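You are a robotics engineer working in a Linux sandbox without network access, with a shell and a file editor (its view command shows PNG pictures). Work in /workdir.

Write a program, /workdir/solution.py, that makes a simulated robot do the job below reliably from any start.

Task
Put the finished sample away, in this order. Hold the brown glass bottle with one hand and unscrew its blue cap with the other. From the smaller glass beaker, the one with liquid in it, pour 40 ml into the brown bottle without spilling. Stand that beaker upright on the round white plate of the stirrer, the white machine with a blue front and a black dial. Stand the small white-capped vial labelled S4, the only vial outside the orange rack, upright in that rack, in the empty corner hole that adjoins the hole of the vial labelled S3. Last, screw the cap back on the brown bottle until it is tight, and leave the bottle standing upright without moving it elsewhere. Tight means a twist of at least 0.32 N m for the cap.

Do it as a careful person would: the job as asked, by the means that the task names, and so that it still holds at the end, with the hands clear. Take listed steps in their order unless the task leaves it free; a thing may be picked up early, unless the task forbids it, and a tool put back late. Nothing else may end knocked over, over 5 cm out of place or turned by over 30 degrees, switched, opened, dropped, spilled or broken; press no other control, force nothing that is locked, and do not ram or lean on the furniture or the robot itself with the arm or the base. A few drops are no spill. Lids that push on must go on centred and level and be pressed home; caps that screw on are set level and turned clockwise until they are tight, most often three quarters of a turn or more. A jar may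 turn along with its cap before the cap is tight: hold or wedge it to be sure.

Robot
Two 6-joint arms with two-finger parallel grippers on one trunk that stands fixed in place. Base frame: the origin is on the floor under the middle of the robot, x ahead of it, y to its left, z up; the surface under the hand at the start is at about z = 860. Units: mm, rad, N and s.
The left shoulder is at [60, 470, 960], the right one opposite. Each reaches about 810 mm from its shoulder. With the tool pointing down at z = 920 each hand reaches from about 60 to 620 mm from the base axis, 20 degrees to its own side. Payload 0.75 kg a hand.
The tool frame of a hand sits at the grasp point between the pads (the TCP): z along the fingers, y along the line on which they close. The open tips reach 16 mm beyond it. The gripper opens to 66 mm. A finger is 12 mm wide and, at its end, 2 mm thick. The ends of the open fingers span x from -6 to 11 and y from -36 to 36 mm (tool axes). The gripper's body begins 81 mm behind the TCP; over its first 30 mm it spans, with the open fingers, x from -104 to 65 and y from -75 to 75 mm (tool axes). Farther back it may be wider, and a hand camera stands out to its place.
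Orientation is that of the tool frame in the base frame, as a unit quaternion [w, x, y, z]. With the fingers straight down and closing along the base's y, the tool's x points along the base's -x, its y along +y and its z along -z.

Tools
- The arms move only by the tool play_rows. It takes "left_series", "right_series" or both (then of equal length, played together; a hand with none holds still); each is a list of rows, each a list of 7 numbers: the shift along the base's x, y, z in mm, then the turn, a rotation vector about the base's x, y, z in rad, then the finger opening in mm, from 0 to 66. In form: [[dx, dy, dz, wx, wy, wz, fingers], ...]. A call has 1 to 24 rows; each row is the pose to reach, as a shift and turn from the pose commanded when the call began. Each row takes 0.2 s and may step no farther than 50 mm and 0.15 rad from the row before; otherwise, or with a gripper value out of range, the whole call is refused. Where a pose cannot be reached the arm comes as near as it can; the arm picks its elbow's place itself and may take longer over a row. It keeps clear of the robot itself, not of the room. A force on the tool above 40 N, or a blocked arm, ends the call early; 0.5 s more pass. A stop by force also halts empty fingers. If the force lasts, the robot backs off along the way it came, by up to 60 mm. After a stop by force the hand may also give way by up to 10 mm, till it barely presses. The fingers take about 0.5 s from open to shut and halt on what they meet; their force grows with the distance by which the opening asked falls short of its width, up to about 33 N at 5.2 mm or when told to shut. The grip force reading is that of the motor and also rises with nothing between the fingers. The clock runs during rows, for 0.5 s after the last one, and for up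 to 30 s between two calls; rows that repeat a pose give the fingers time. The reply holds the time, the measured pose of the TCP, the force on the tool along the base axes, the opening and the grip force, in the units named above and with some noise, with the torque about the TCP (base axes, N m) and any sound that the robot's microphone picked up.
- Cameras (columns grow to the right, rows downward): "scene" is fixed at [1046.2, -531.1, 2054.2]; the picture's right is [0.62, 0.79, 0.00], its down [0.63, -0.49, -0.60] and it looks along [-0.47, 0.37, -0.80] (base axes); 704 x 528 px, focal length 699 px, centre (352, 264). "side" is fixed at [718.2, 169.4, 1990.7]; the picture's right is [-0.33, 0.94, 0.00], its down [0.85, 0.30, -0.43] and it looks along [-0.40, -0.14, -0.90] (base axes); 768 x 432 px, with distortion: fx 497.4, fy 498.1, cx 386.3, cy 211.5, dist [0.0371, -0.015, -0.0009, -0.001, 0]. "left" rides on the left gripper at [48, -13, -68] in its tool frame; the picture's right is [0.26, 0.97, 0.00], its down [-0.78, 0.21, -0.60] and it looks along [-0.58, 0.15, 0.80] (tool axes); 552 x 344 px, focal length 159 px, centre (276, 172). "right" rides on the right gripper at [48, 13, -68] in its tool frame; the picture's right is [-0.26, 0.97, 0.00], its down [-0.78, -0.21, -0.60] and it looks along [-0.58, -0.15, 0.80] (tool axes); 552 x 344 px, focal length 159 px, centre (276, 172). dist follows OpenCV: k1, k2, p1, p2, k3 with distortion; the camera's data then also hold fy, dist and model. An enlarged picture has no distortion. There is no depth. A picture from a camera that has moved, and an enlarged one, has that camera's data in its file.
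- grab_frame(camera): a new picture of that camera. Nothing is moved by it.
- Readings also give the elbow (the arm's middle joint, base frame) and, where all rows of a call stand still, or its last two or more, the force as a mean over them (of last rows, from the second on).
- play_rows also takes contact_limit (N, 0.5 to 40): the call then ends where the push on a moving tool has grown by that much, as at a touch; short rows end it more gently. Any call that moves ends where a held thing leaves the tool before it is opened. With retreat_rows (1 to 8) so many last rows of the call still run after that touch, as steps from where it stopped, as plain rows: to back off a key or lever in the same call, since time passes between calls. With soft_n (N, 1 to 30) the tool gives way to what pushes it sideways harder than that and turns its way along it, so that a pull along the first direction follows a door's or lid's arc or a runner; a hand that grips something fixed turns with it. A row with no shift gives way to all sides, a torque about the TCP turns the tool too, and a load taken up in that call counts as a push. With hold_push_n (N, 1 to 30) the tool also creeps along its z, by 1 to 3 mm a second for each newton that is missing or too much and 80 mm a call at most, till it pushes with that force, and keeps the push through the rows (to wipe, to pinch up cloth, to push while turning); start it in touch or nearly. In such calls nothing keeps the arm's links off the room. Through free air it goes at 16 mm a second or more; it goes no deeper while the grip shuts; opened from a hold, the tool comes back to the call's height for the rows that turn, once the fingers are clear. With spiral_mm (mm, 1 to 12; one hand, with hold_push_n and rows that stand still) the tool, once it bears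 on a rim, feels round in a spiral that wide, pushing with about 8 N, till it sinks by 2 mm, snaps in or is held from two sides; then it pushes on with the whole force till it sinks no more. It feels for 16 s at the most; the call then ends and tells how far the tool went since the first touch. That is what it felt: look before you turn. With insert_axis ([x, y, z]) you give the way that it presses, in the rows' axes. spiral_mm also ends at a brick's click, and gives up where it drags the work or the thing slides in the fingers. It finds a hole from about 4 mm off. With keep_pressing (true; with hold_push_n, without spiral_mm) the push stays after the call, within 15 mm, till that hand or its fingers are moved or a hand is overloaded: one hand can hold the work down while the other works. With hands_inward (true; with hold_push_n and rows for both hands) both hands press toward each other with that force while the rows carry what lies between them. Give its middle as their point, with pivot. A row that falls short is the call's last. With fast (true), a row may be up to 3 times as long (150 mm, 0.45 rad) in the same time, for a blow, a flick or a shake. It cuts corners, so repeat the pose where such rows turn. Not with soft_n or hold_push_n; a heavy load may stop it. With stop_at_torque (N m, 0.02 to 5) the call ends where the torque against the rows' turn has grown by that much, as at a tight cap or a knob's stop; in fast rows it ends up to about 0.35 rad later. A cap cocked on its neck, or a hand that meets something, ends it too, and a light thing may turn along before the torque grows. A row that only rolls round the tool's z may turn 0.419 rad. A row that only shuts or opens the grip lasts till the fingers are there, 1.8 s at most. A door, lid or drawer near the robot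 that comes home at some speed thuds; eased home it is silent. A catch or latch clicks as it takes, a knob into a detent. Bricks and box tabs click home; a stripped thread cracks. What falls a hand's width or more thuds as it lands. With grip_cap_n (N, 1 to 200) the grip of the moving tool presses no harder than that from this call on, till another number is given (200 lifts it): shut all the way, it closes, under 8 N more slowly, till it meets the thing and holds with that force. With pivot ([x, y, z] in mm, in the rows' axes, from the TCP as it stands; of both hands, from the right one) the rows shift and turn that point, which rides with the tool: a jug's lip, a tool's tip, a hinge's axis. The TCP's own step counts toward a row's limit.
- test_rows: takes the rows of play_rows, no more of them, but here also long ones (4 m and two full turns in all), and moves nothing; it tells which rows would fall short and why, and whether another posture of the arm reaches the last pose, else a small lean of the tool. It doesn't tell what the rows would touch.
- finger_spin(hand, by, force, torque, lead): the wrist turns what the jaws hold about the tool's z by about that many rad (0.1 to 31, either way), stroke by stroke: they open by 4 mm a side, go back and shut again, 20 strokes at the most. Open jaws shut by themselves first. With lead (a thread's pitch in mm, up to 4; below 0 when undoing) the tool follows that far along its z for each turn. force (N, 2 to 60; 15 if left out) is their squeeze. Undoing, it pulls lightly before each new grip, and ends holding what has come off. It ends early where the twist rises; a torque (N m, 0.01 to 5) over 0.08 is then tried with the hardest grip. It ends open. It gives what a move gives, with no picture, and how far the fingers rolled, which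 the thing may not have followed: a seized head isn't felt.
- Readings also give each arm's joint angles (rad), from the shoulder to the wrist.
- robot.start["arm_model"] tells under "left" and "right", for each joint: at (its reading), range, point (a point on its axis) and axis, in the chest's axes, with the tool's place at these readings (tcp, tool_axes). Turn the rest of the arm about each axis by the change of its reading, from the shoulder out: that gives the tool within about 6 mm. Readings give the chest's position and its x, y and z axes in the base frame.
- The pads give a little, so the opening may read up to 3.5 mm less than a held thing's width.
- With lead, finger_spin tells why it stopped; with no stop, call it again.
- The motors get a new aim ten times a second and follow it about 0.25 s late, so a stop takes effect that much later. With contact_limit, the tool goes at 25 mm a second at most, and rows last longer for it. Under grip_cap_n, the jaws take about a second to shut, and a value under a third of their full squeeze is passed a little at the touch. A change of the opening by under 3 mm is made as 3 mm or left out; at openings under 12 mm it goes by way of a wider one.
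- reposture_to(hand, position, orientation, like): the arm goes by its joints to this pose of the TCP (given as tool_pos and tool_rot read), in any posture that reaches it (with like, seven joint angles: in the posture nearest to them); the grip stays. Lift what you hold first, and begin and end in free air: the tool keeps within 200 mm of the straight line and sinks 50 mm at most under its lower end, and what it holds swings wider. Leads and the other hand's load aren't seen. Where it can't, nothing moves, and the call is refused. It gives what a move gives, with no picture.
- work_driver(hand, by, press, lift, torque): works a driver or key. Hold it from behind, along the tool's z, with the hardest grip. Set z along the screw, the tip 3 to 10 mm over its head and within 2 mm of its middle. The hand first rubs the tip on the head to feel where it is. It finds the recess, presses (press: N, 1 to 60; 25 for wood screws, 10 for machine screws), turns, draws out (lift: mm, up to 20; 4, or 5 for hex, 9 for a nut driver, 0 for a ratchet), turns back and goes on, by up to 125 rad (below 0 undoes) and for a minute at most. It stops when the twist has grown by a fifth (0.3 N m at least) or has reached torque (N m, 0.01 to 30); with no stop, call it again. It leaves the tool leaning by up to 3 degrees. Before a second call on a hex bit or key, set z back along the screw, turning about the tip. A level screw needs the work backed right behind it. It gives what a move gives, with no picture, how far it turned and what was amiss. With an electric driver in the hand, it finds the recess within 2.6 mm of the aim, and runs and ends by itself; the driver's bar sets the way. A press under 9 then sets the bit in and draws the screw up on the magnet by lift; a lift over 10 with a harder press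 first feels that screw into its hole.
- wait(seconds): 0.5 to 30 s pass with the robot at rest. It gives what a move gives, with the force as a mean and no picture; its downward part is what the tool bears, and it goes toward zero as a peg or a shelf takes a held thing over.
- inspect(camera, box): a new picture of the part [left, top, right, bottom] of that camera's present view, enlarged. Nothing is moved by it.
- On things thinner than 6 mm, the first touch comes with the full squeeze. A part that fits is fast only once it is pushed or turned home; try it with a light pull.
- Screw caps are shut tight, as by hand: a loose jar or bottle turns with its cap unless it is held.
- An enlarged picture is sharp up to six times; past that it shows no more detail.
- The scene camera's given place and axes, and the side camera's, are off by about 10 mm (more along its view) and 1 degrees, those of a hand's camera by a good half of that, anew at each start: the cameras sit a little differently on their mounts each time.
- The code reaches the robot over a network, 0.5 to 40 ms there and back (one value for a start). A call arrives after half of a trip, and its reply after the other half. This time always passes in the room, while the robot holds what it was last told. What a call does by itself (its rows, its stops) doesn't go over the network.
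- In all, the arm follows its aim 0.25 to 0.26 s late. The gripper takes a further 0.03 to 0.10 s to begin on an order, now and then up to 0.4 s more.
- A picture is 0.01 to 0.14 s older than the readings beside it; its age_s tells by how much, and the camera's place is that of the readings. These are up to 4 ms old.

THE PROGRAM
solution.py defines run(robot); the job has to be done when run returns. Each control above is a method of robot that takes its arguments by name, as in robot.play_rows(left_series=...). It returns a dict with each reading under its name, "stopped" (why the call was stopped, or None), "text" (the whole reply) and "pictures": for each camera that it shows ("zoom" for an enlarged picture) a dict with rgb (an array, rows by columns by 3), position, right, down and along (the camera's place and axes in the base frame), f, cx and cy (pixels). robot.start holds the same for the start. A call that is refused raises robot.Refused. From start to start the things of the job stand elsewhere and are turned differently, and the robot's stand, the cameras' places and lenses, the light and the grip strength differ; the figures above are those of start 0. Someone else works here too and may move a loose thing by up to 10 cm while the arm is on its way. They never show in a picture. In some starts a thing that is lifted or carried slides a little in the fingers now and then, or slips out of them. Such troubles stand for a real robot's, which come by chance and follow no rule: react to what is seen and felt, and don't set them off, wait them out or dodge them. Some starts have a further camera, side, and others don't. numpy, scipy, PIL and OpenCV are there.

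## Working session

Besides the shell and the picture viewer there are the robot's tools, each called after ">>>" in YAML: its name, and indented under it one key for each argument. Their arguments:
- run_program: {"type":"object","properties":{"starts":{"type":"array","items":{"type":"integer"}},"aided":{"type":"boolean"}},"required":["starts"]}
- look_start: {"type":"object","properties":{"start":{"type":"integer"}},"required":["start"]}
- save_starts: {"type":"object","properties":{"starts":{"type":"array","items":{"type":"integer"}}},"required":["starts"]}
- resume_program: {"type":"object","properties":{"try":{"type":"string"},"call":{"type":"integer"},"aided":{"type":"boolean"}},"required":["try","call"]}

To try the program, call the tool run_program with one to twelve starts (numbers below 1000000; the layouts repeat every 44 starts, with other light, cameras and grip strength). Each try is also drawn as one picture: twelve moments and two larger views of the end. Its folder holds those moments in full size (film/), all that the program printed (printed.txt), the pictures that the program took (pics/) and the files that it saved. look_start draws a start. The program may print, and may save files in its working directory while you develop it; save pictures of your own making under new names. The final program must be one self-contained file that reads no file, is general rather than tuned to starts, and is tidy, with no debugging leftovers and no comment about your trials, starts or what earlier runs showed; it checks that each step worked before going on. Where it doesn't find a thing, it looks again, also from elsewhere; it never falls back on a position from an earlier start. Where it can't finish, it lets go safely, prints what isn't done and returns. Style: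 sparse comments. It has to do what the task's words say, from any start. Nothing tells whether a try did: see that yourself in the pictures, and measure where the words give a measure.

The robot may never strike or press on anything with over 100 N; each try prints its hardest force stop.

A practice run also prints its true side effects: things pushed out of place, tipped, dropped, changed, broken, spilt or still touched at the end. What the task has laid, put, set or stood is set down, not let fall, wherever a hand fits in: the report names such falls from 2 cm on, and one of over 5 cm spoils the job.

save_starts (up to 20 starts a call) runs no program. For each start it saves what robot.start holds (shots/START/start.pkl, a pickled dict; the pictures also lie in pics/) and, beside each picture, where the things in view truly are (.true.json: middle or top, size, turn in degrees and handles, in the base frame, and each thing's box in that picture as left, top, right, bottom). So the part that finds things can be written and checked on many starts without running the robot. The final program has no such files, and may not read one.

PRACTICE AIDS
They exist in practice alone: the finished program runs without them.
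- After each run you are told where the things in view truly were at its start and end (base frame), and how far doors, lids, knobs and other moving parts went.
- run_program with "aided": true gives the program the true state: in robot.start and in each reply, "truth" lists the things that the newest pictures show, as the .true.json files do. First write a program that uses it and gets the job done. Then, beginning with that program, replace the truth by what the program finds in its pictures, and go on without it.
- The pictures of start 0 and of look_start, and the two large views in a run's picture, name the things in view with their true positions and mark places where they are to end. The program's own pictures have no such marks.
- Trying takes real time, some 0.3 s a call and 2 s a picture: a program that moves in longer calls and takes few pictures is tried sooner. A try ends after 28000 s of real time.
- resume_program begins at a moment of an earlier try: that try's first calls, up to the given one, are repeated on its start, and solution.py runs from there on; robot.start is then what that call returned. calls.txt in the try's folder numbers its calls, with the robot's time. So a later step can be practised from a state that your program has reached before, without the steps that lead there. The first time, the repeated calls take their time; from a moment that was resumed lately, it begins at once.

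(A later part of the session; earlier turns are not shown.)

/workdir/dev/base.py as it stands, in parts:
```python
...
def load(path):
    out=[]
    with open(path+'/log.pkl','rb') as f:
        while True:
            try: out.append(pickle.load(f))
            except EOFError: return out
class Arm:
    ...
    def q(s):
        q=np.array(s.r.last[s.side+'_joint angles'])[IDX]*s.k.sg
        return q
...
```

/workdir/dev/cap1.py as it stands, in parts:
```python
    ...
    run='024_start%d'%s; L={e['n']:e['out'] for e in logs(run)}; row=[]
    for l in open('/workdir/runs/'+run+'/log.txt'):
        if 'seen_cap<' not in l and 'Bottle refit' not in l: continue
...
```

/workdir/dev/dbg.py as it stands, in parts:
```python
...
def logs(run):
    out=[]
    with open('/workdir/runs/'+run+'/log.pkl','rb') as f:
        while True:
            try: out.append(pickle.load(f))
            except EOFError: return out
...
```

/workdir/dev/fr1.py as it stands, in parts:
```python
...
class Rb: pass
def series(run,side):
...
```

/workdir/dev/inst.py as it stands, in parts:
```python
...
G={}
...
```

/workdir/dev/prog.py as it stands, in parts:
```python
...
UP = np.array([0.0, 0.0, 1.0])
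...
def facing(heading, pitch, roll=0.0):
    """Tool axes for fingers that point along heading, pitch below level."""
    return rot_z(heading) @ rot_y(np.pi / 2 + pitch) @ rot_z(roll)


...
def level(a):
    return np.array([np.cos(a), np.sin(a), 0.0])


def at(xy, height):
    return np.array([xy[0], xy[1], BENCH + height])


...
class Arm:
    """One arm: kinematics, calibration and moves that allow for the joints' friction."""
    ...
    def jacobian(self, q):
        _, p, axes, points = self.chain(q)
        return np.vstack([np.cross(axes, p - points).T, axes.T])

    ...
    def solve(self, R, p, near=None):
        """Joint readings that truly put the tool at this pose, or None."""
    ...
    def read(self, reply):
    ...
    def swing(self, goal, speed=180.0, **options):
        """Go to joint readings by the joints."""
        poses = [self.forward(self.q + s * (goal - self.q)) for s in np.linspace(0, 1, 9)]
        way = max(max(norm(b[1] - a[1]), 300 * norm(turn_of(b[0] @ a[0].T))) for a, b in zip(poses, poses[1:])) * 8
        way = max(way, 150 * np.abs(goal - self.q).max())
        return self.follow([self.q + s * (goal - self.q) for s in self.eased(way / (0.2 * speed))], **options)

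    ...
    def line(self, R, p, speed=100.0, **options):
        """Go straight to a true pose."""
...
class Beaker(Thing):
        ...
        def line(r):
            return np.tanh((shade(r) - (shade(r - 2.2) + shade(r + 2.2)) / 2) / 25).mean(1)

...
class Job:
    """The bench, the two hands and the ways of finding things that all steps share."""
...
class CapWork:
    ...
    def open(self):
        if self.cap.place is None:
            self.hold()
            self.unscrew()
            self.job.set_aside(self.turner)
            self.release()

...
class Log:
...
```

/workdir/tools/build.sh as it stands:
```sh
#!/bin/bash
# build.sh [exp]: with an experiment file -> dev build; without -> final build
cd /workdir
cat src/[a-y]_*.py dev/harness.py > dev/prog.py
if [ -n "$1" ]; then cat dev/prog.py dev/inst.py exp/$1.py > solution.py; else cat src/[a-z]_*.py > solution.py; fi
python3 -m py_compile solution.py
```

```bash
cd /workdir; cat > dev/n1.py <<'EOF'
from dbg import *
O=pickle.load(open('/workdir/runs/%s/out.pkl'%sys.argv[1],'rb'))
for rad in sorted({o[0] for o in O}):
  for mode in sorted({o[1] for o in O}):
    s=''
    for t in range(3):
        M=np.array([o[3] for o in O if o[:3]==(rad,mode,t)]); s+=' | xy %.2f z %.2f'%(np.sqrt((M[:,:2]**2).sum(1).mean()),np.sqrt((M[:,2]**2).mean()))
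    print(rad,mode,s)
if len(sys.argv)>2:
  for o in O:
    if o[0]==int(sys.argv[2]) and o[1]==int(sys.argv[3]): print(o[2],o[3],'step',1e3*o[4][[0,1,2,4]],'got',1e3*o[5][[0,1,2,4]],'lag',1e3*o[6][[0,1,2,4]],1e3*o[7][[0,1,2,4]])
EOF
cd dev; python3 n1.py 026_start0 520 2; python3 n1.py 026_start0 300 2 | tail -24
```

```text
300 0  | xy 1.25 z 0.99 | xy 0.99 z 0.81 | xy 1.11 z 0.58
300 1  | xy 1.02 z 1.31 | xy 0.97 z 1.02 | xy 0.71 z 0.60
300 2  | xy 1.19 z 1.06 | xy 1.14 z 1.25 | xy 0.86 z 0.65
300 3  | xy 0.61 z 0.81 | xy 0.79 z 0.90 | xy 0.64 z 0.54
440 0  | xy 1.33 z 2.57 | xy 1.20 z 1.33 | xy 1.05 z 1.00
440 1  | xy 1.07 z 1.80 | xy 1.04 z 2.09 | xy 1.16 z 1.88
440 2  | xy 1.05 z 1.42 | xy 1.32 z 1.34 | xy 1.12 z 1.03
440 3  | xy 1.08 z 0.90 | xy 0.71 z 1.07 | xy 1.06 z 1.06
520 0  | xy 1.01 z 2.39 | xy 1.02 z 2.90 | xy 1.02 z 1.73
520 1  | xy 1.07 z 2.95 | xy 0.96 z 2.60 | xy 1.09 z 2.57
520 2  | xy 1.28 z 2.16 | xy 0.90 z 2.46 | xy 1.10 z 3.20
520 3  | xy 0.77 z 1.52 | xy 0.90 z 1.53 | xy 0.91 z 2.43
0 [ 0.4  1.4 -0.1] step [  1.4   0.  -10.   33.1] got [-1.8 -1.7 -7.  27.4] lag [-0.5 -1.4 -3.7  3. ] [ 2.5  1.2 -8.   3. ]
1 [ 1.2  0.2 -1.4] step [3.3 0.  0.  3.1] got [ 1.4  0.2 -4.6 10.1] lag [ 2.5  1.2 -8.   3. ] [ 2.5  0.2  2.2 -3. ]
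2 [ 1.2 -1.4  2.5] step [ 1.9  0.   4.3 -6.8] got [ 2.5  0.2 12.9 -3.5] lag [ 2.5  0.2  2.2 -3. ] [ 1.9 -0.2 -0.6 -3. ]
0 [ 0.2 -0.2 -2. ] step [  0.3   0.    0.  -18.7] got [ -0.2   0.  -10.3 -10.3] lag [ 1.9 -0.2 -0.6 -3. ] [ 2.5 -0.1  8.  -3. ]
1 [-0.2 -0.1 -1.5] step [ 0.5  0.   6.8 -6. ] got [ 0.3 -0.   1.8 -3.2] lag [ 2.5 -0.1  8.  -3. ] [ 2.5  0.   8.  -3. ]
2 [-1.4  0.2  3.5] step [ 0.3  0.   5.  -2.8] got [  2.8  -0.4  17.9 -17.8] lag [ 2.5  0.   8.  -3. ] [-0.1  0.4 -4.8  3. ]
0 [ 1.2 -1.   0.8] step [-0.4  0.   0.   4. ] got [0.8 0.  5.3 8.2] lag [-0.1  0.4 -4.8  3. ] [-1.2  0.1 -6.7 -1.2]
1 [-0.3 -1.   4. ] step [-1.1  0.   0.  -7.9] got [ -0.5   0.4  10.2 -13. ] lag [-1.2  0.1 -6.7 -1.2] [-2.5 -0.3 -8.   2.2]
2 [0.9 0.3 3.1] step [ -0.7   0.  -13.6   7.8] got [-1.4 -0.5 -2.   1.5] lag [-2.5 -0.3 -8.   2.2] [-1.9  0.4 -8.   3. ]
0 [-0.6  0.1 -3.6] step [ -2.6   0.  -17.5  -4.1] got [ -1.4   0.2 -30.2   1.5] lag [-1.9  0.4 -8.   3. ] [-2.5 -0.1  4.7 -3. ]
1 [-1.1  0.6 -1.4] step [-1.2  0.  12.4 -5.4] got [-0.1  0.2  7.3 -8. ] lag [-2.5 -0.1  4.7 -3. ] [-2.5 -0.2  8.  -0.4]
2 [ 0.1 -0.  -0.8] step [-1.1  0.   4.7  2.8] got [-3.9 -0.1  2.1  5.1] lag [-2.5 -0.2  8.  -0.4] [0.4 0.  8.  0.8]
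0 [0.8 0.4 2.2] step [7.3 0.  0.  3.6] got [ 6.  -0.   5.7  1.6] lag [0.4 0.  8.  0.8] [ 2.5  0.  -3.3  3. ]
1 [ 1.  -0.4 -1.7] step [ 1.5  0.  -7.3  3.1] got [  0.6  -1.5 -10.6   9.9] lag [ 2.5  0.  -3.3  3. ] [ 2.5  1.5 -4.7 -3. ]
2 [-0.4 -0.9  4.4] step [ 0.9  0.   5.9 -9.1] got [  2.6   1.   18.8 -16.3] lag [ 2.5  1.5 -4.7 -3. ] [ 0.8 -0.6 -4.8  3. ]
0 [-1.3 -0.  -0.9] step [-5.   0.  -4.2 16.6] got [-3.4 -0.  -7.1 13.9] lag [ 0.8 -0.6 -4.8  3. ] [-2.5 -0.2 -5.   3. ]
1 [ 0.3  0.6 -0.6] step [-1.7  0.   0.   4.7] got [-3.1 -0.2  1.4  2.9] lag [-2.5 -0.2 -5.   3. ] [-1.1  0.2 -3.   3. ]
2 [ 1.1 -0.9  1.4] step [1.4 0.  0.  0.8] got [ 1.5 -0.8  8.4  1.7] lag [-1.1  0.2 -3.   3. ] [ 2.4  0.8 -8.   2.1]
0 [ 1.3 -1.2 -2.9] step [  1.2   0.  -24.4   1.9] got [  1.4  -0.9 -32.6  15.6] lag [ 2.4  0.8 -8.   2.1] [ 2.3  1.2  0.2 -3. ]
1 [0.  0.  1.9] step [ -0.2   0.    9.9 -15.6] got [ -0.2   0.3  15.8 -19.6] lag [ 2.3  1.2  0.2 -3. ] [2.2 0.  2.1 1. ]
2 [-0.7 -0.1 -5.2] step [-0.1  0.  -6.4  4.4] got [  0.4  -0.1 -24.   13.2] lag [2.2 0.  2.1 1. ] [ 1.8  0.1  8.  -3. ]
0 [-0.1  1.5  2.4] step [-3.2  0.  32.9 -9.4] got [ -5.4  -0.3  41.9 -21.5] lag [ 1.8  0.1  8.  -3. ] [-0.3  0.3 -1.   3. ]
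1 [ 0.6  0.3 -4.5] step [ 2.1  0.  -8.2 10.8] got [  0.8  -0.2 -23.1  22.1] lag [-0.3  0.3 -1.   3. ] [ 2.5  0.3  6.9 -3. ]
2 [-0.3  0.1  2.2] step [  1.3   0.   15.  -11.5] got [  0.8   0.7  21.6 -17.4] lag [ 2.5  0.3  6.9 -3. ] [ 2.5 -0.6  1.4  3. ]
0 [-1.2  0.9 -1.9] step [ -2.  -17.4  14.7   9.2] got [ -1.8 -14.    4.8  14.3] lag [ 1.4  1.1  8.  -2.2] [ -2.5 -18.    8.   -2.1]
1 [ 1.5 -1.4  2.7] step [-0.3  0.   6.5  0.2] got [ 0.  -0.1 15.5 -0.2] lag [ -2.5 -18.    8.   -2.1] [-2.5 -5.3 -1.  -1.7]
2 [ 1.1 -0.9  1.4] step [-0.3  0.  -8.9  0.2] got [-0.2 -1.5 -2.8 -0.4] lag [-2.5 -5.3 -1.  -1.7] [-2.5 -0.1 -8.  -1. ]
0 [ 0.5 -0.7  0. ] step [  2.5   0.   14.6 -27. ] got [  3.6  -0.7  15.6 -24.7] lag [-2.5 -0.1 -8.  -1. ] [ 1.4  0.7  7.  -3. ]
1 [ 0.4 -0.2 -0.2] step [-1.   0.   0.  -3.9] got [-1.5 -0.9  0.3 -2.4] lag [ 1.4  0.7  7.  -3. ] [-2.   1.1  1.8 -3. ]
2 [-0.4 -0.9 -0.2] step [ 0.5  0.   0.  -2.2] got [ 3.6  0.1 -0.3 -0.4] lag [-2.   1.1  1.8 -3. ] [-0.6  0.2  0.8 -3. ]
0 [-0.9  0.7  0.5] step [-12.6  11.8 -21.6  12.1] got [-12.5  14.9 -23.3   9.2] lag [-0.6  0.2  0.8 -3. ] [-2.5 14.9 -6.3  3. ]
1 [0.3 1.  0.2] step [-0.4  0.   0.   5.7] got [-3.4  0.2 -1.2  5.3] lag [-2.5 14.9 -6.3  3. ] [ 0.4  4.3 -0.7  3. ]
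2 [ 0.2 -0.4  0. ] step [2.9 0.  0.  1.9] got [ 3.5 -0.1 -0.3  4. ] lag [ 0.4  4.3 -0.7  3. ] [1.9 1.4 0.1 0.8]
0 [ 0.6 -1.2  0.1] step [  6.4   0.   10.4 -23. ] got [  8.7   0.1  10.8 -17.5] lag [1.9 1.4 0.1 0.8] [ 0.3  0.4  7.5 -3. ]
1 [-0.4 -0.   0.2] step [-2.   0.   0.  -6.2] got [-1.3  0.1  0.2 -8. ] lag [ 0.3  0.4  7.5 -3. ] [-2.5  0.1  2.1 -1.2]
2 [-0.1  0.3 -0.1] step [-0.7  0.   0.   1.6] got [-1.6 -1.2  0.3 -0.4] lag [-2.5  0.1  2.1 -1.2] [-1.6  1.2  0.3  3. ]
0 [-0.8  1.6  0.2] step [-4.5  0.   0.   9.5] got [-7.3 -0.   0.1  1.1] lag [-1.6  1.2  0.3  3. ] [0.3 0.4 0.  3. ]
1 [ 1.6 -0.2  0.1] step [2.6 0.  0.  8.4] got [-0.4 -0.  -0.5 15.7] lag [0.3 0.4 0.  3. ] [ 2.5  0.2  0.5 -3. ]
2 [ 0.8 -1.   0. ] step [ 3.   0.   0.  -6.7] got [ 4.   0.1 -0.2 -0.2] lag [ 2.5  0.2  0.5 -3. ] [ 1.5 -0.   0.3 -3. ]
0 [-0.7 -0.3 -1.1] step [  2.8   0.  -15.7  10.4] got [  5.1  -0.9 -18.6  11.3] lag [ 1.5 -0.   0.3 -3. ] [ 0.2  0.8 -5.1  2.1]
1 [-0.4  0.2 -1.3] step [-2.1  0.   0.   2. ] got [-2.  -0.1 -0.7  0.7] lag [ 0.2  0.8 -5.1  2.1] [-2.5  0.3 -0.9  3. ]
2 [ 0.2  0.5 -0.7] step [-0.2  0.   4.5 -3.2] got [-1.7 -0.   2.  -1. ] lag [-2.5  0.3 -0.9  3. ] [-1.   0.1  8.  -3. ]
0 [-0.7 -0.3 -1.3] step [  6.1 -11.2  21.9  -7.8] got [  8.7 -14.8  21.3 -10.3] lag [-1.   0.1  8.  -3. ] [ -0.1 -14.3   8.   -0.5]
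1 [-0.9 -0.2  0.2] step [-2.2  0.   4.2 -3.1] got [ 0.1 -1.6  6.4 -9.4] lag [ -0.1 -14.3   8.   -0.5] [-2.5 -2.7  5.8  3. ]
2 [-0.5 -0.1  0.1] step [-2.2  0.   0.   3.1] got [-1.1  0.1 -0.2  1.8] lag [-2.5 -2.7  5.8  3. ] [-2.5 -0.9  1.9  3. ]
0 [0.6 0.2 1.5] step [ -7.    0.  -15.5  16.1] got [ -9.3   0.3 -10.9  12.3] lag [-2.5 -0.9  1.9  3. ] [-0.3 -0.5 -8.   3. ]
1 [-0.2  1.  -1.9] step [ 1.9  0.  -5.   4.1] got [ -0.   -0.1 -11.1   7.2] lag [-0.3 -0.5 -8.   3. ] [ 2.5 -0.  -1.9 -0.1]
2 [ 0.1  0.6 -0.9] step [ 1.8  0.   6.2 -3.2] got [ 0.2 -0.1  3.3 -1.4] lag [ 2.5 -0.  -1.9 -0.1] [ 2.5  0.   8.  -3. ]
```

```bash
cd /workdir; cat > exp/n2.py <<'EOF'
def run(robot):
    r=G['r']=Log(robot); job=Job(r); h=job.left
    for rad in (300,520):
        R=facing(-0.7,np.pi/2); p=at(h.base+rad*level(-0.7),170)
        h.swing(h.solve(R,p+30*UP)); h.line(R,p,50); q0=h.q.copy(); out=level(h.q[0]); side=np.cross(UP,out)
        def go(d,n=2):
            h.read(r.play_rows(left_series=[[*map(float,np.array(d)*(k+1)/n),0,0,0,66] for k in range(n)])); return 1e3*(h.q-q0)[[0,1,2,4]]
        print('null',*[go([0,0,0]) for k in range(8)])
        for rep in range(2):
            print('side',np.array([go(s*0.5*side)[0] for s in [1]*8+[-1]*8]))
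        for rep in range(2):
            X=np.array([go(s*0.5*out) for s in [-1]*8+[1]*8]); print('out sh',X[:,1],'\n    el',X[:,2],'\n    wr',X[:,3])
        print('null',*[go([0,0,0]) for k in range(8)])
    print(h.reply['text'])
EOF
tools/build.sh n2
```

```text
(no output)
```

>>> run_program:
  starts: [0]

```text
start 0: the program ran to its end; ended at 156 s after 164 calls; force stops 0; side effects: none; picture: runs/027_start0/film.png
truly, at the start (base frame, mm): lab bottle middle [338.0, -192.0, 928.0], turned -178.0 degrees; small beaker middle [437.0, -277.0, 896.0], turned 143.0 degrees; stirrer plate top [700.0, -220.0, 930.0], turned -90.0 degrees; sample vial middle [400.0, 0.0, 888.0], turned -90.0 degrees; vial rack back third hole top [583.0, 34.0, 864.0], turned -87.0 degrees; cap middle [338.0, -192.0, 989.0], turned -178.0 degrees; fluorescence detector zero key middle [601.0, 540.0, 992.0], slid to -0.0 (shut 0.0, open 1.0); fluorescence detector ex key middle [600.0, 560.0, 999.0], slid to -0.0 (shut 0.0, open 1.0); fluorescence detector digit two key middle [599.0, 594.0, 999.0], slid to -0.0 (shut 0.0, open 1.0); fluorescence detector read key middle [601.0, 540.0, 961.0], slid to -0.0 (shut 0.0, open 1.0); fluorescence detector ok key middle [600.0, 568.0, 953.0], slid to -0.0 (shut 0.0, open 1.0); medium beaker middle [535.0, -210.0, 907.0], turned -70.0 degrees; sponge middle [525.0, -350.0, 873.0]; cell lid middle [694.0, 411.0, 1059.0], turned to -0.0 degrees (shut 0.0, open 120.0); measuring cylinder middle [540.0, -540.0, 985.0], turned -90.0 degrees; glass syringe middle [537.0, 274.0, 865.0], turned 86.0 degrees
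truly, at the end (base frame, mm): lab bottle middle [338.0, -192.0, 928.0], turned -178.0 degrees; small beaker middle [437.0, -277.0, 896.0], turned 143.0 degrees; stirrer plate top [700.0, -220.0, 930.0], turned -90.0 degrees; sample vial middle [400.0, 0.0, 888.0], turned -90.0 degrees; vial rack back third hole top [583.0, 34.0, 864.0], turned -87.0 degrees; vial cap middle [537.0, 116.0, 918.0], turned -100.0 degrees; vial cap middle [539.0, 74.0, 918.0], turned -92.0 degrees; sample vial middle [537.0, 116.0, 892.0], turned -100.0 degrees; vial cap middle [541.0, 32.0, 918.0], turned -84.0 degrees; sample vial middle [539.0, 74.0, 892.0], turned -92.0 degrees; vial cap middle [581.0, 76.0, 918.0], turned -76.0 degrees; vial cap middle [400.0, 0.0, 914.0], turned -90.0 degrees; syringe plunger middle [531.0, 196.0, 865.0], slid to -0.0 (shut 0.0, open 60.0); sample vial middle [541.0, 32.0, 892.0], turned -84.0 degrees; sample vial middle [581.0, 76.0, 892.0], turned -76.0 degrees; vial rack middle [560.0, 75.0, 873.0], turned -87.0 degrees
truly, parts that move: fluorescence detector zero key slides from 0 (shut) to 1 (open) mm: -0 at the start, -0 to -0 on the way, -0 at the end; fluorescence detector ex key slides from 0 (shut) to 1 (open) mm: -0 at the start, -0 to -0 on the way, -0 at the end; fluorescence detector digit two key slides from 0 (shut) to 1 (open) mm: -0 at the start, -0 to -0 on the way, -0 at the end; fluorescence detector read key slides from 0 (shut) to 1 (open) mm: -0 at the start, -0 to -0 on the way, -0 at the end; fluorescence detector ok key slides from 0 (shut) to 1 (open) mm: -0 at the start, -0 to -0 on the way, -0 at the end; cell lid turns from 0 (shut) to 120 (open) degrees: -0 at the start, -0 to -0 on the way, -0 at the end; syringe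 plunger slides from 0 (shut) to 60 (open) mm: -0 at the start, -0 to -0 on the way, -0 at the end
 -5.6 -5.5 -6. ]
out sh [ -9.6  -9.7  -9.7 -10.   -9.9 -10.  -10.  -10.  -10.7 -10.9 -10.9 -11.  -10.9 -11.  -11.1 -11.2] 
    el [14.4 14.2 14.3 15.1 15.3 15.4 15.5 15.5 15.9 16.5 16.5 16.3 15.7 15.6 15.1 14.6] 
    wr [-5.6 -5.6 -5.5 -5.8 -5.8 -5.7 -5.5 -5.5 -5.5 -5.5 -5.5 -5.4 -5.3 -5.2 -5.3 -5.5]
null [ -3.6 -11.   13.4  -5.3] [ -4.7 -11.   13.1  -5.5] [ -5.  -10.9  13.   -5.6] [ -5.  -10.7  12.   -5.4] [ -5.  -10.8  11.6  -5.5] [ -5.1 -10.9  11.4  -5.6] [ -5.1 -10.9  11.1  -5.7] [ -5.5 -10.6  10.3  -5.4]
null [ 0.1 -0.9  2.8 -2. ] [ 0.2 -1.   2.8 -1.9] [ 0.1 -1.2  2.7 -1.7] [ 0.2 -2.1  4.2 -2.1] [ 0.1 -2.9  5.1 -3.5] [ 0.2 -3.1  4.9 -3.3] [ 0.2 -3.4  5.  -3.4] [ 0.1 -4.   6.2 -3.4]
side [1.3 1.1 1.  1.4 1.5 1.8 2.8 5.2 5.2 5.4 5.2 5.2 5.1 4.3 4.3 2.8]
side [2.8 2.8 2.3 2.3 2.4 4.  4.9 6.2 6.5 6.2 6.2 5.7 4.5 3.7 3.6 3.5]
out sh [-11.9 -11.9 -11.9 -11.9 -12.2 -12.6 -13.  -13.8 -14.3 -14.5 -14.7 -15.2 -16.5 -16.5 -16.7 -17. ] 
    el [-1.8 -1.6 -1.7  0.4 20.6 21.1 21.6 23.5 24.  23.8 23.7 24.9 25.8 24.1  6.8 -6.7] 
    wr [ 3.6  3.8  3.8  3.9 -5.6 -5.6 -5.6 -5.7 -5.8 -5.6 -5.6 -6.5 -6.9 -6.5  1.4  7.3]
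out sh [-16.8 -16.6 -16.7 -16.8 -16.8 -17.  -17.4 -17.7 -17.8 -18.8 -19.1 -20.2 -20.3 -20.4 -20.6 -20.3] 
    el [-14.3  -7.5   4.8   4.7  16.2  25.3  27.7  28.2  28.3  29.7  28.7  21.5  20.4  14.4   6.   -2.8] 
    wr [ 10.4   6.9   1.4   1.4  -4.   -8.7 -10.2 -10.2 -10.  -10.3 -10.1  -3.9  -3.7  -3.6   0.3   5. ]
null [ -0.5 -20.2  -2.7   4.9] [ -0.6 -20.2  -2.7   5.1] [  0.1 -21.   -1.8   4.9] [  0.1 -21.   -1.8   4.9] [  0.1 -21.   -1.4   3.4] [  0.1 -21.   -1.4   3.4] [  0.1 -21.4  -0.2   3. ] [  0.1 -21.3  -0.1   3. ]
t: 156.2
left_tool_pos: [458.1, 134.5, 1024.1]
left_tool_rot: [-0.005, 0.343, 0.939, 0.001]
left_ft_force: [1.7, -1.8, 2.1]
left_mean force: [2.39, -2.14, 1.88]
left_ft_torque: [0.11, 0.13, -0.02]
left_grip_width: 66.1
left_gripper_force: 0.1
left_joint angles: [0.7, 0.651, 0.0, 0.716, 0.002, 1.787, 0.0]
left_elbow: [235.0, 322.9, 1163.3]
right_tool_pos: [289.1, -302.7, 1203.5]
right_tool_rot: [-0.003, 0.0, 1.0, -0.003]
right_ft_force: [1.1, -0.2, -0.1]
right_mean force: [-0.03, 0.1, 0.48]
right_ft_torque: [0.0, 0.03, 0.02]
right_grip_width: 66.1
right_gripper_force: 0.0
right_joint angles: [0.632, -0.133, 0.0, 1.225, -0.002, 2.059, 0.63]
right_elbow: [75.8, -459.2, 1265.0]
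left joints allow a turn about the tool's z of: [2.967, -2.967]
chest position: [-0.0, -0.0, 960.0]
chest axes: [[1.0, 0.0, 0.0], [0.0, 1.0, 0.0], [0.0, 0.0, 1.0]]
```

```bash
cd /workdir; cat runs/027_start0/printed.txt | head -12
```

```text
null [ 0.  -0.2  1.2 -0.3] [ 0.  -0.1  1.4 -0.1] [ 0.1 -0.9  2.3 -1.6] [-0.  -1.   2.9 -1.7] [-0.1 -1.1  3.2 -1.4] [-0.1 -1.2  3.3 -1.2] [-0.1 -1.1  3.4 -1.3] [-0.1 -1.4  4.3 -1.5]
side [-0.1 -0.2 -0.1 -0.1  0.1  3.8  3.9  3.9  4.5  4.7  4.7  3.6  2.2  1.8 -2.5 -2.6]
side [-2.6 -2.4 -2.3 -2.2 -1.8 -0.5  3.6  3.8  4.5  4.5  4.5  4.6  3.8 -0.6 -0.4 -0.7]
out sh [ -5.9  -6.   -6.1  -6.1  -6.1  -6.3  -6.9  -7.3  -8.1  -9.4  -9.5  -9.6  -9.5  -9.9 -10.   -9.7] 
    el [ 8.8  8.9  9.4  9.6  9.7 11.1 11.7 15.1 15.7 16.6 16.5 16.4 15.8 15.6 15.5 15.5] 
    wr [-5.5 -5.4 -5.5 -5.5 -5.3 -5.5 -5.4 -5.2 -5.4 -5.8 -5.7 -5.6 -5.5 -5.6 -5.5 -6. ]
out sh [ -9.6  -9.7  -9.7 -10.   -9.9 -10.  -10.  -10.  -10.7 -10.9 -10.9 -11.  -10.9 -11.  -11.1 -11.2] 
    el [14.4 14.2 14.3 15.1 15.3 15.4 15.5 15.5 15.9 16.5 16.5 16.3 15.7 15.6 15.1 14.6] 
    wr [-5.6 -5.6 -5.5 -5.8 -5.8 -5.7 -5.5 -5.5 -5.5 -5.5 -5.5 -5.4 -5.3 -5.2 -5.3 -5.5]
null [ -3.6 -11.   13.4  -5.3] [ -4.7 -11.   13.1  -5.5] [ -5.  -10.9  13.   -5.6] [ -5.  -10.7  12.   -5.4] [ -5.  -10.8  11.6  -5.5] [ -5.1 -10.9  11.4  -5.6] [ -5.1 -10.9  11.1  -5.7] [ -5.5 -10.6  10.3  -5.4]
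null [ 0.1 -0.9  2.8 -2. ] [ 0.2 -1.   2.8 -1.9] [ 0.1 -1.2  2.7 -1.7] [ 0.2 -2.1  4.2 -2.1] [ 0.1 -2.9  5.1 -3.5] [ 0.2 -3.1  4.9 -3.3] [ 0.2 -3.4  5.  -3.4] [ 0.1 -4.   6.2 -3.4]
side [1.3 1.1 1.  1.4 1.5 1.8 2.8 5.2 5.2 5.4 5.2 5.2 5.1 4.3 4.3 2.8]
```

```bash
cd /workdir; cat > dev/hw.py <<'EOF'
from dbg import *
import re
for run in sys.argv[1:]:
    txt=open('/workdir/runs/'+run+'/log.txt').read().split('\n'); L=logs(run)
    for l in txt:
        if 'CapWork.hold' in l:
            n=int(l[1:].split()[0]); side=l.split()[3]; o='left' if side=='right' else 'right'; row=[]; z0=None; last=None
            for e in L:
                if e['n']>=n and side+'_grip_width' in e['out']:
                    w=e['out'][side+'_grip_width']; z=e['out'][side+'_tool_pos'][2]
                    if w>65: break
                    z0=z0 or z
                    if last is None or abs(w-last)>0.9: row.append('%d t%.0f w%.1f z%+.1f'%(e['n'],e['out']['t'],w,z-z0)); last=w
            print(run,l[l.index('hold'):],'\n   ',' | '.join(row))
EOF
cd dev; python3 hw.py 024_start{88,93,94,99,102,106,119,131}; grep -h FAIL ../runs/024_start*/printed.txt
```

```text
024_start88 hold left 1.57 -0.57 2.13 
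    65 t150 w54.3 z+0.0 | 69 t155 w53.2 z+0.8 | 75 t167 w51.0 z+3.0
024_start93 hold left 1.57 -0.25 0.95 
    65 t153 w51.8 z+0.0 | 76 t167 w45.7 z+5.4 | 98 t199 w44.8 z+6.5 | 115 t222 w43.7 z+7.3 | 119 t229 w45.5 z+7.5 | 121 t232 w43.7 z+7.7
024_start93 hold left 1.57 -0.23 1.07 
    149 t281 w51.7 z+0.0 | 154 t287 w50.8 z+0.8 | 159 t293 w49.7 z+2.0 | 163 t300 w48.8 z+2.6 | 166 t305 w47.5 z+3.5 | 171 t313 w45.9 z+4.9 | 186 t337 w44.8 z+5.5 | 192 t348 w43.7 z+6.8 | 209 t369 w42.5 z+8.4
024_start99 hold right 0.82 -1.65 -0.50 
    65 t153 w52.6 z+0.0 | 76 t171 w51.1 z+1.2 | 121 t252 w50.0 z+1.7
024_start99 hold right 1.22 -1.51 -0.36 
    295 t550 w57.2 z+0.0 | 310 t570 w56.2 z+1.1
024_start99 hold right 1.22 -1.56 -0.36 
    368 t656 w56.9 z+0.0 | 371 t660 w55.8 z+1.2 | 379 t669 w54.7 z+1.8 | 385 t677 w53.6 z+2.6 | 390 t681 w52.6 z+3.5 | 403 t693 w51.5 z+4.5 | 412 t708 w50.0 z+5.8 | 421 t720 w49.0 z+6.5 | 455 t784 w47.9 z+8.1 | 456 t788 w44.3 z+11.9
024_start102 hold right 0.95 -1.52 -0.37 
    66 t153 w54.7 z+0.0 | 78 t172 w52.1 z+2.1 | 89 t189 w51.1 z+2.7
024_start102 hold right 1.37 -1.98 0.02 
    304 t574 w56.9 z+0.0 | 359 t634 w55.7 z+1.1 | 385 t687 w54.7 z+1.9 | 386 t694 w53.8 z+3.6 | 387 t695 w50.9 z+5.5 | 399 t708 w49.9 z+6.0 | 407 t718 w48.5 z+7.4 | 413 t722 w47.5 z+8.9 | 416 t725 w46.3 z+10.4
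024_start119 hold left 0.82 0.08 1.23 
    62 t154 w54.7 z+0.0 | 76 t174 w52.3 z+2.3 | 82 t187 w50.9 z+3.7 | 88 t196 w49.9 z+4.2 | 93 t207 w48.7 z+5.3 | 103 t227 w47.8 z+6.5 | 110 t240 w46.8 z+7.2 | 135 t278 w43.9 z+10.5 | 168 t331 w42.7 z+11.1 | 185 t361 w41.3 z+12.5
024_start131 hold left 1.57 -0.52 2.18 
    69 t157 w55.7 z+0.0 | 71 t162 w54.8 z+0.8 | 77 t169 w53.6 z+1.7 | 83 t180 w45.8 z+8.4 | 92 t196 w44.4 z+9.7 | 101 t212 w47.0 z+11.5 | 104 t218 w43.2 z+11.2
024_start131 hold left 1.57 -0.28 1.12 
    139 t275 w53.6 z+0.0 | 148 t287 w52.5 z+0.9 | 162 t309 w51.3 z+2.0 | 173 t329 w50.2 z+3.0 | 188 t349 w49.3 z+3.7 | 195 t358 w44.1 z+7.8 | 248 t426 w42.0 z+10.6
FAIL open 69 Failed('the cap is out of reach')
FAIL open 84 Failed('the cap is out of reach')
FAIL open 100 Failed('the cap is out of reach')
FAIL open 205 Failed('the cap does not come off')
FAIL open 223 Failed('the cap is out of reach')
FAIL open 241 Failed('the cap is out of reach')
FAIL open 110 Failed('the fingers shut to 0 mm on the blue cap')
FAIL open 249 Failed('the fingers shut to 24 mm on the blue cap')
FAIL open 293 Failed('the brown bottle is not to be found')
FAIL pour 179 Failed('the right hand is held up')
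FAIL pour 235 Failed('the small beaker is not to be found')
FAIL pour 290 Failed('the small beaker is not to be found')
FAIL open 128 Failed('the fingers shut to 36 mm on the blue cap')
FAIL open 227 Failed('the fingers shut to 41 mm on the blue cap')
FAIL open 306 Failed('the fingers shut to 49 mm on the brown bottle')
FAIL open 66 Failed('the cap is out of reach')
FAIL open 84 Failed('the cap is out of reach')
FAIL open 102 Failed('the cap is out of reach')
FAIL close 342 Failed('the cap does not go over the neck')
```

```bash
cd /workdir/dev; cat > kk.py <<'EOF'
from fr1 import *
X=[];Y=[]
for run in ['024_start99','024_start102','024_start88','024_start131']:
  for side in ('left','right'):
    S=series(run,side); L={e['n']:e['out'] for e in logs(run)}
    r=Rb(); r.start=dict(L[0])
    for c in r.start['pictures'].values(): c['rgb']=np.zeros((344,552,3),np.uint8)
    a=Arm(r,side)
    for s in S:
        o=L[s['n']]; J=a.jacobian(s['q']); J[:3]/=1000; s['tau']=-J.T@np.r_[o[side+'_ft_force'],o[side+'_ft_torque']]
    for s0,s1 in zip(S,S[1:]):
        if abs(s1['dq'][:3]).max()<0.15 and not s0['stop'] and not s1['stop']: X.append(s1['lag']-s0['lag']); Y.append(s1['tau']-s0['tau'])
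X=np.array(X);Y=np.array(Y); print(len(X))
np.set_printoptions(precision=2)
for j in range(6):
    x,y=X[:,j],Y[:,j]; big=abs(y)>np.percentile(abs(y),80)
    print(j,'K',np.percentile(y[big]/x[big],[25,50,75]),'corr %.2f'%np.corrcoef(x,y)[0,1],'max tau %.2f'%abs(y).max(), 'ls %.1f %.1f'%(x@y/(x@x),y@y/(x@y)))
EOF
python3 kk.py
```

```text
714
0 K [ -1.2  150.64 803.03] corr -0.05 max tau 5.32 ls -0.0 -0.4
1 K [-3401.23     0.06   213.84] corr 0.09 max tau 15.45 ls 0.0 3.3
2 K [  12.69  609.83 1391.65] corr -0.09 max tau 15.49 ls -0.0 -5.3
3 K [ -0.14  30.22 110.55] corr -0.04 max tau 1.85 ls -0.0 -0.1
4 K [-698.83   -0.06 1128.65] corr 0.01 max tau 13.09 ls 0.0 9.6
5 K [ 0.   13.72 28.57] corr 0.03 max tau 0.82 ls 0.0 0.0/workdir/dev/kk.py:17: RuntimeWarning: divide by zero encountered in divide
  print(j,'K',np.percentile(y[big]/x[big],[25,50,75]),'corr %.2f'%np.corrcoef(x,y)[0,1],'max tau %.2f'%abs(y).max(), 'ls %.1f %.1f'%(x@y/(x@x),y@y/(x@y)))
```

```bash
cd /workdir; sed -n '114,160p' runs/024_start102/log.txt | cut -c1-190; sed -n '145,166p' runs/024_start99/log.txt | cut -c1-190; cd dev; python3 cap1.py | cut -c1-1500
```

```text
[348 t616] fit Cap seen_cap<refit<close sh 0.59 [357.7  26.7 120.7] moved [-1.5  0.7 -1.5] tilt0.5 err [-1.2  0.8  0.7]
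[354 t625] Hand.shut left blue cap 45.40 [358.4  27.  159. ]
[356 t632] CapWork.stroke -2.00 -1.98 [-10.3  10.1  -0.7] T+0.17 tw 0.06 [358.2  26.  158.5] None
[357 t632] fit Cap seen_cap<tighten<close sh 0.49 [358.2  27.2 120.3] moved [-1.   1.2 -0. ] tilt1.6 err [-2.7  1.5  0.2]
[363 t643] Hand.shut left blue cap 45.10 [358.8  26.6 159.1]
[365 t651] CapWork.stroke -2.01 -1.98 [-18.4  19.1  -5.8] T+0.15 tw 0.00 [359.2  25.5 158.1] None
[366 t651] fit Cap seen_cap<tighten<close sh 0.57 [358.3  27.5 119. ] moved [-0.9  1.5 -1.3] tilt0.8 err [-2.7  2.7  1. ]
[374 t664] Hand.shut left blue cap 45.10 [357.7  26.3 158.9]
[376 t674] CapWork.stroke -2.01 -1.98 [-17.9  21.5  -6.7] T+0.20 tw 0.06 [359.2  27.1 158.2] None
[377 t674] fit Cap seen_cap<tighten<close sh 0.53 [358.2  26.9 116.5] moved [-1.   0.9 -3.7] tilt1.4 err [-2.8  1.2 -0.5]
[385 t687] Hand.shut left blue cap 44.60 [357.7  27.5 159.8]
[386 t694] left follow<along<stroke<g stop: stopped in row 24 (left hand): the torque grew by the amount asked; the commanded pose is now the measured one [ 7.6 -6.4  4.9] T-0.11 w25.4 [362.
[386 t694] CapWork.stroke -2.00 -1.59 [ 7.6 -6.4  4.9] T-0.11 tw 0.10 [362.2  32.3 160.9] stopped in row 24 (left hand): the torque grew by the amount asked; the commanded pose is now the me
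[387 t695] CapWork.stroke -0.06 -1.65 [-11.4  14.   -8.1] T+0.11 tw 0.05 [358.2  30.2 165.3] None
[388 t696] CapWork.stroke -0.06 -1.71 [-16.2  19.2  -8.5] T+0.11 tw 0.05 [356.7  30.2 168.8] None
[389 t696] CapWork.stroke -0.06 -1.77 [-16.7  19.4  -9.6] T+0.09 tw 0.03 [355.6  29.8 168.1] None
[390 t697] CapWork.stroke -0.06 -1.83 [-16.2  18.7  -9.8] T+0.14 tw 0.08 [354.6  30.1 167.3] None
[391 t698] CapWork.stroke -0.06 -1.89 [-15.5  18.1  -7.7] T+0.13 tw 0.07 [354.4  29.9 167.5] None
[392 t698] CapWork.stroke -0.06 -1.96 [-16.7  20.1 -10. ] T+0.15 tw 0.08 [354.3  29.7 167.8] None
[393 t699] CapWork.stroke -0.06 -2.01 [-17.2  20.3 -10. ] T+0.10 tw 0.04 [354.2  29.5 167.8] None
[394 t700] CapWork.stroke -0.06 -2.07 [-13.5  16.6  -7.2] T+0.09 tw 0.05 [354.2  29.2 167.7] None
[395 t701] CapWork.stroke -0.06 -2.14 [-18.1  21.9 -10.6] T+0.15 tw 0.08 [354.7  28.8 167.4] None
[396 t701] fit Cap seen_cap<tighten<close sh 0.61 [358.2  27.2 111.4] moved [-1.   1.2 -8.8] tilt1.8 err [ 1.2 -0.4 -4.6]
[405 t715] Hand.shut left blue cap 45.40 [359.6  28.2 158.7]
[406 t717] left follow<along<stroke<g stop: stopped in row 4 (left hand): the torque grew by the amount asked; the commanded pose is now the measured one [-9.5 16.7 -4.6] T-0.32 w44.6 [362. 
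[406 t717] CapWork.stroke -2.01 -0.17 [-9.5 16.7 -4.6] T-0.32 tw 0.23 [362.   27.9 158.1] stopped in row 4 (left hand): the torque grew by the amount asked; the commanded pose is now the mea
[407 t718] CapWork.stroke -0.06 -0.18 [ 13.1 -22.3   3.6] T+0.46 tw 0.37 [362.5  27.8 158.3] None
[408 t718] CapWork.stroke -0.06 -0.24 [ 15.7 -28.9   5.4] T+0.56 tw 0.49 [363.3  27.4 158.2] None
[409 t719] CapWork.stroke -0.06 -0.30 [ 15.6 -28.    5.1] T+0.64 tw 0.56 [363.4  27.  158.1] None
[410 t720] CapWork.stroke -0.06 -0.35 [ 15.8 -28.2   5.4] T+0.70 tw 0.62 [363.5  26.9 157.8] None
[411 t720] CapWork.stroke -0.06 -0.42 [ 14.7 -27.    6. ] T+0.62 tw 0.58 [362.9  26.8 158.5] None
[412 t721] CapWork.stroke -0.06 -0.48 [ 14.9 -26.6   5.1] T+0.52 tw 0.47 [363.2  26.7 158.6] None
[413 t722] CapWork.stroke -0.06 -0.56 [ 13.9 -24.9   5. ] T+0.20 tw 0.17 [361.9  26.6 158.8] None
[414 t723] left follow<along<stroke<g stop: stopped in row 1 (left hand): the held thing left the tool; the commanded pose is now the measured one [ 2.1 -2.5  1.3] T-0.01 w0.0 [364.8  28.3 1
[414 t723] CapWork.stroke -0.06 -0.63 [ 2.1 -2.5  1.3] T-0.01 tw 0.00 [364.8  28.3 164.9] stopped in row 1 (left hand): the held thing left the tool; the commanded pose is now the measured o
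[415 t724] CapWork.stroke -0.06 -0.69 [ 14.6 -22.8   8. ] T+0.02 tw 0.01 [365.8  28.1 163.5] None
[416 t725] CapWork.stroke -0.06 -0.74 [ 13.  -20.6   5.3] T-0.01 tw 0.03 [365.4  27.8 168.4] None
[417 t726] CapWork.stroke -0.06 -0.80 [ 13.4 -19.9   4.3] T+0.01 tw 0.00 [365.4  27.8 171.8] None
[418 t726] CapWork.stroke -0.06 -0.86 [ 5.  -7.9 -2.1] T+0.05 tw 0.02 [365.2  28.5 175. ] None
[419 t726] fit Cap seen_cap<tighten<close sh 0.37 [358.   27.3 122.7] moved [-1.2  1.4  2.5] tilt1.0 err [-2.1  0.1  6.7]
[424 t734] Hand.shut left blue cap 45.10 [358.3  27.1 157.2]
[425 t735] left follow<along<stroke<g stop: stopped in row 3 (left hand): the torque grew by the amount asked; the commanded pose is now the measured one [-12.7  22.7 -13.6] T-0.26 w44.9 [35
[425 t735] CapWork.stroke -2.00 -0.00 [-12.7  22.7 -13.6] T-0.26 tw 0.18 [357.1  27.8 157.1] stopped in row 3 (left hand): the torque grew by the amount asked; the commanded pose is now the 
[426 t736] CapWork.stroke -0.06 -0.01 [ 14.4 -27.2   4.9] T+0.65 tw 0.57 [358.9  27.1 157.4] None
[427 t736] CapWork.stroke -0.06 -0.06 [ 15.  -29.3   6. ] T+0.82 tw 0.77 [360.3  27.2 157.2] None
[432 t743] fit Cap seen_cap<close<run sh 0.38 [359.3  29.2 123.7] moved [0.1 3.2 5.4] tilt1.0 err [-2.5  2.   7.7]
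[411 t702] Hand.shut left blue cap 45.00 [424.3   3.5 146.1]
[412 t708] CapWork.stroke -1.20 -1.55 [-23.   21.6  -1.4] T+0.21 tw 0.21 [421.6   1.4 145.9] None
[413 t708] fit Cap seen_cap<tighten<close sh 0.49 [424.5   7.  117.9] moved [-0.1  2.5 -1. ] tilt0.9 err [-2.7  4.2 -2.1]
[421 t720] Hand.shut left blue cap 45.70 [423.6   3.8 146.3]
[422 t726] CapWork.stroke -1.20 -1.55 [-24.5  23.9  -4.3] T+0.17 tw 0.11 [422.1   3.2 145.8] None
[423 t726] fit Cap seen_cap<tighten<close sh 0.51 [424.    6.  114.5] moved [-0.6  1.4 -4.5] tilt2.2 err [-3.8  3.4 -4.5]
[428 t735] Hand.shut left blue cap 45.40 [423.5   3.6 146.1]
[429 t741] CapWork.stroke -1.21 -1.55 [-24.7  23.   -4.1] T+0.18 tw 0.16 [421.9   3.2 145.8] None
[430 t741] fit Cap seen_cap<tighten<close sh 0.40 [424.8   7.7 116.1] moved [ 0.2  3.2 -2.9] tilt1.9 err [-2.4  5.1 -1.9]
[438 t752] Hand.shut left blue cap 44.60 [422.8   3.4 144.4]
[439 t757] CapWork.stroke -1.20 -1.53 [-21.8  23.9   0.4] T+0.15 tw 0.27 [422.    3.4 144.4] None
[440 t757] fit Cap seen_cap<tighten<close sh 0.32 [425.6   9.9 118.3] moved [ 1.   5.4 -0.7] tilt1.5 err [-2.6  8.2  0.3]
[448 t768] Hand.shut left blue cap 45.70 [423.2   3.4 147. ]
[449 t775] CapWork.stroke -1.20 -1.54 [-24.2  23.5  -2.1] T+0.20 tw 0.29 [421.9   2.7 146.6] None
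[450 t775] fit Cap seen_cap<tighten<close sh 0.42 [424.8   7.9 114.5] moved [ 0.2  3.3 -4.5] tilt0.6 err [-2.3  6.  -2.5]
[455 t784] Hand.shut left blue cap 45.70 [424.    3.1 144. ]
[456 t788] left follow<along<stroke<g stop: stopped in row 13 (left hand): the torque grew by the amount asked; the commanded pose is now the measured one [ 15.6 -16.6  11.5] T-0.48 w45.7 [4
[456 t788] CapWork.stroke -1.20 -1.04 [ 15.6 -16.6  11.5] T-0.48 tw 0.38 [422.3   1.9 143.4] stopped in row 13 (left hand): the torque grew by the amount asked; the commanded pose is now the
[457 t789] CapWork.stroke -0.06 -1.04 [-13.9  14.   -4.1] T+0.68 tw 0.54 [422.6   2.3 143.7] None
[458 t790] CapWork.stroke -0.06 -1.09 [-22.   21.2  -9.5] T+0.83 tw 0.69 [422.5   2.1 143.8] None
[459 t790] CapWork.stroke -0.06 -1.14 [-21.9  21.4  -9.6] T+1.12 tw 1.00 [422.2   2.  144. ] None
[464 t798] fit Cap seen_cap<close<run sh 0.51 [424.5   5.9 108.9] moved [-0.1  1.3 -8.1] tilt0.7 err [-1.4  4.1 -7.1]
99 72:[-4.3  0.6 -1.5] 0.75 t1/1 | 129:[-2.3 -1.  -0.5] 0.73 t1/1 | NECK [-1.6  1.7  1.2] | 314:[-3.2  0.9  0. ] 0.75 t3/2 | 319:[-3.4  0.9  0.8] 0.75 t4/2 | 328:[-3.9  1.3  0.9] 0.75 t4/2 | 337:[-4.  -0.3 -0.8] 0.76 t4/3 | 340:[-4.1  0.9 -0.4] 0.78 t5/4 | NECK [-2.4  1.6  1. ] | 388:[-4.2  2.4 -2.7] 0.76 t1/0 | 393:[-3.7  1.8 -4.2] 0.71 t2/0 | 400:[-3.7  1.8 -5.3] 0.74 t2/0 | 405:[-3.3  2.7 -3.5] 0.95 t1/0 | 413:[-2.8  3.9 -2.5] 0.73 t3/0 | 423:[-4.   3.3 -4.7] 0.78 t2/0 | 430:[-3.3  2.8 -5.6] 0.67 t1/1 | 440:[-4.1  3.8 -6. ] 0.71 t2/1 | 450:[-2.6  5.6 -3.3] 0.72 t3/1 | 464:[-2.   2.7 -9. ] 0.73 t2/0
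102 73:[-1.   0.3 -1. ] 0.73 t2/0 | 127:[ 0.3  1.1 -3. ] 0.79 t1/1 | NECK [ 1.2 -0.   2.3] | 324:[-0.8 -0.1 -0.5] 0.82 t1/0 | 331:[-1.2  0.9 -0. ] 0.81 t1/0 | 337:[-0.7  0.5  1. ] 0.82 t1/0 | 343:[-1.5  0.3 -0.1] 0.80 t2/0 | 348:[-1.3  0.5 -0.1] 0.95 t1/0 | 357:[-2.7  1.6  0.4] 0.81 t1/1 | 366:[-2.8  2.6  0.9] 0.90 t1/1 | 377:[-3.   0.8 -1.2] 0.84 t1/1 | 396:[ 1.2 -0.4 -4.5] 0.94 t1/0 | 419:[-1.8  0.2 -7.9] 0.89 t1/2 | 432:[-3.2  0.2 -9.6] 0.81 t2/1
88 71:[-4.1 -1.4 -3.3] 0.70 t1/0 | 95:[-4.1 -2.4 -3. ] 0.74 t1/0
119 69:[-7.1  3.8 -0.8] 0.81 t2/0 | 129:[-9.3  2.  -6.7] 0.84 t1/1 | 158:[-7.9  2.5 -9.5] 0.77 t1/1 | 204:[-6.6  2.  -8.6] 0.62 t5/9
93 71:[-3.5 -2.8  2.7] 0.67 t3/0 | 156:[-3.5 -2.9  0.2] 0.73 t3/0 | 199:[-1.4 -5.4 -0.6] 0.25 t0/1
131 76:[-1.5  1.5 -0.9] 0.76 t3/0 | 145:[-1.5  2.  -0. ] 0.76 t1/0 | 187:[-0.5  1.9 -3.6] 0.82 t1/1 | 212:[8.7 3.1 3.5] 0.19 t0/2
```

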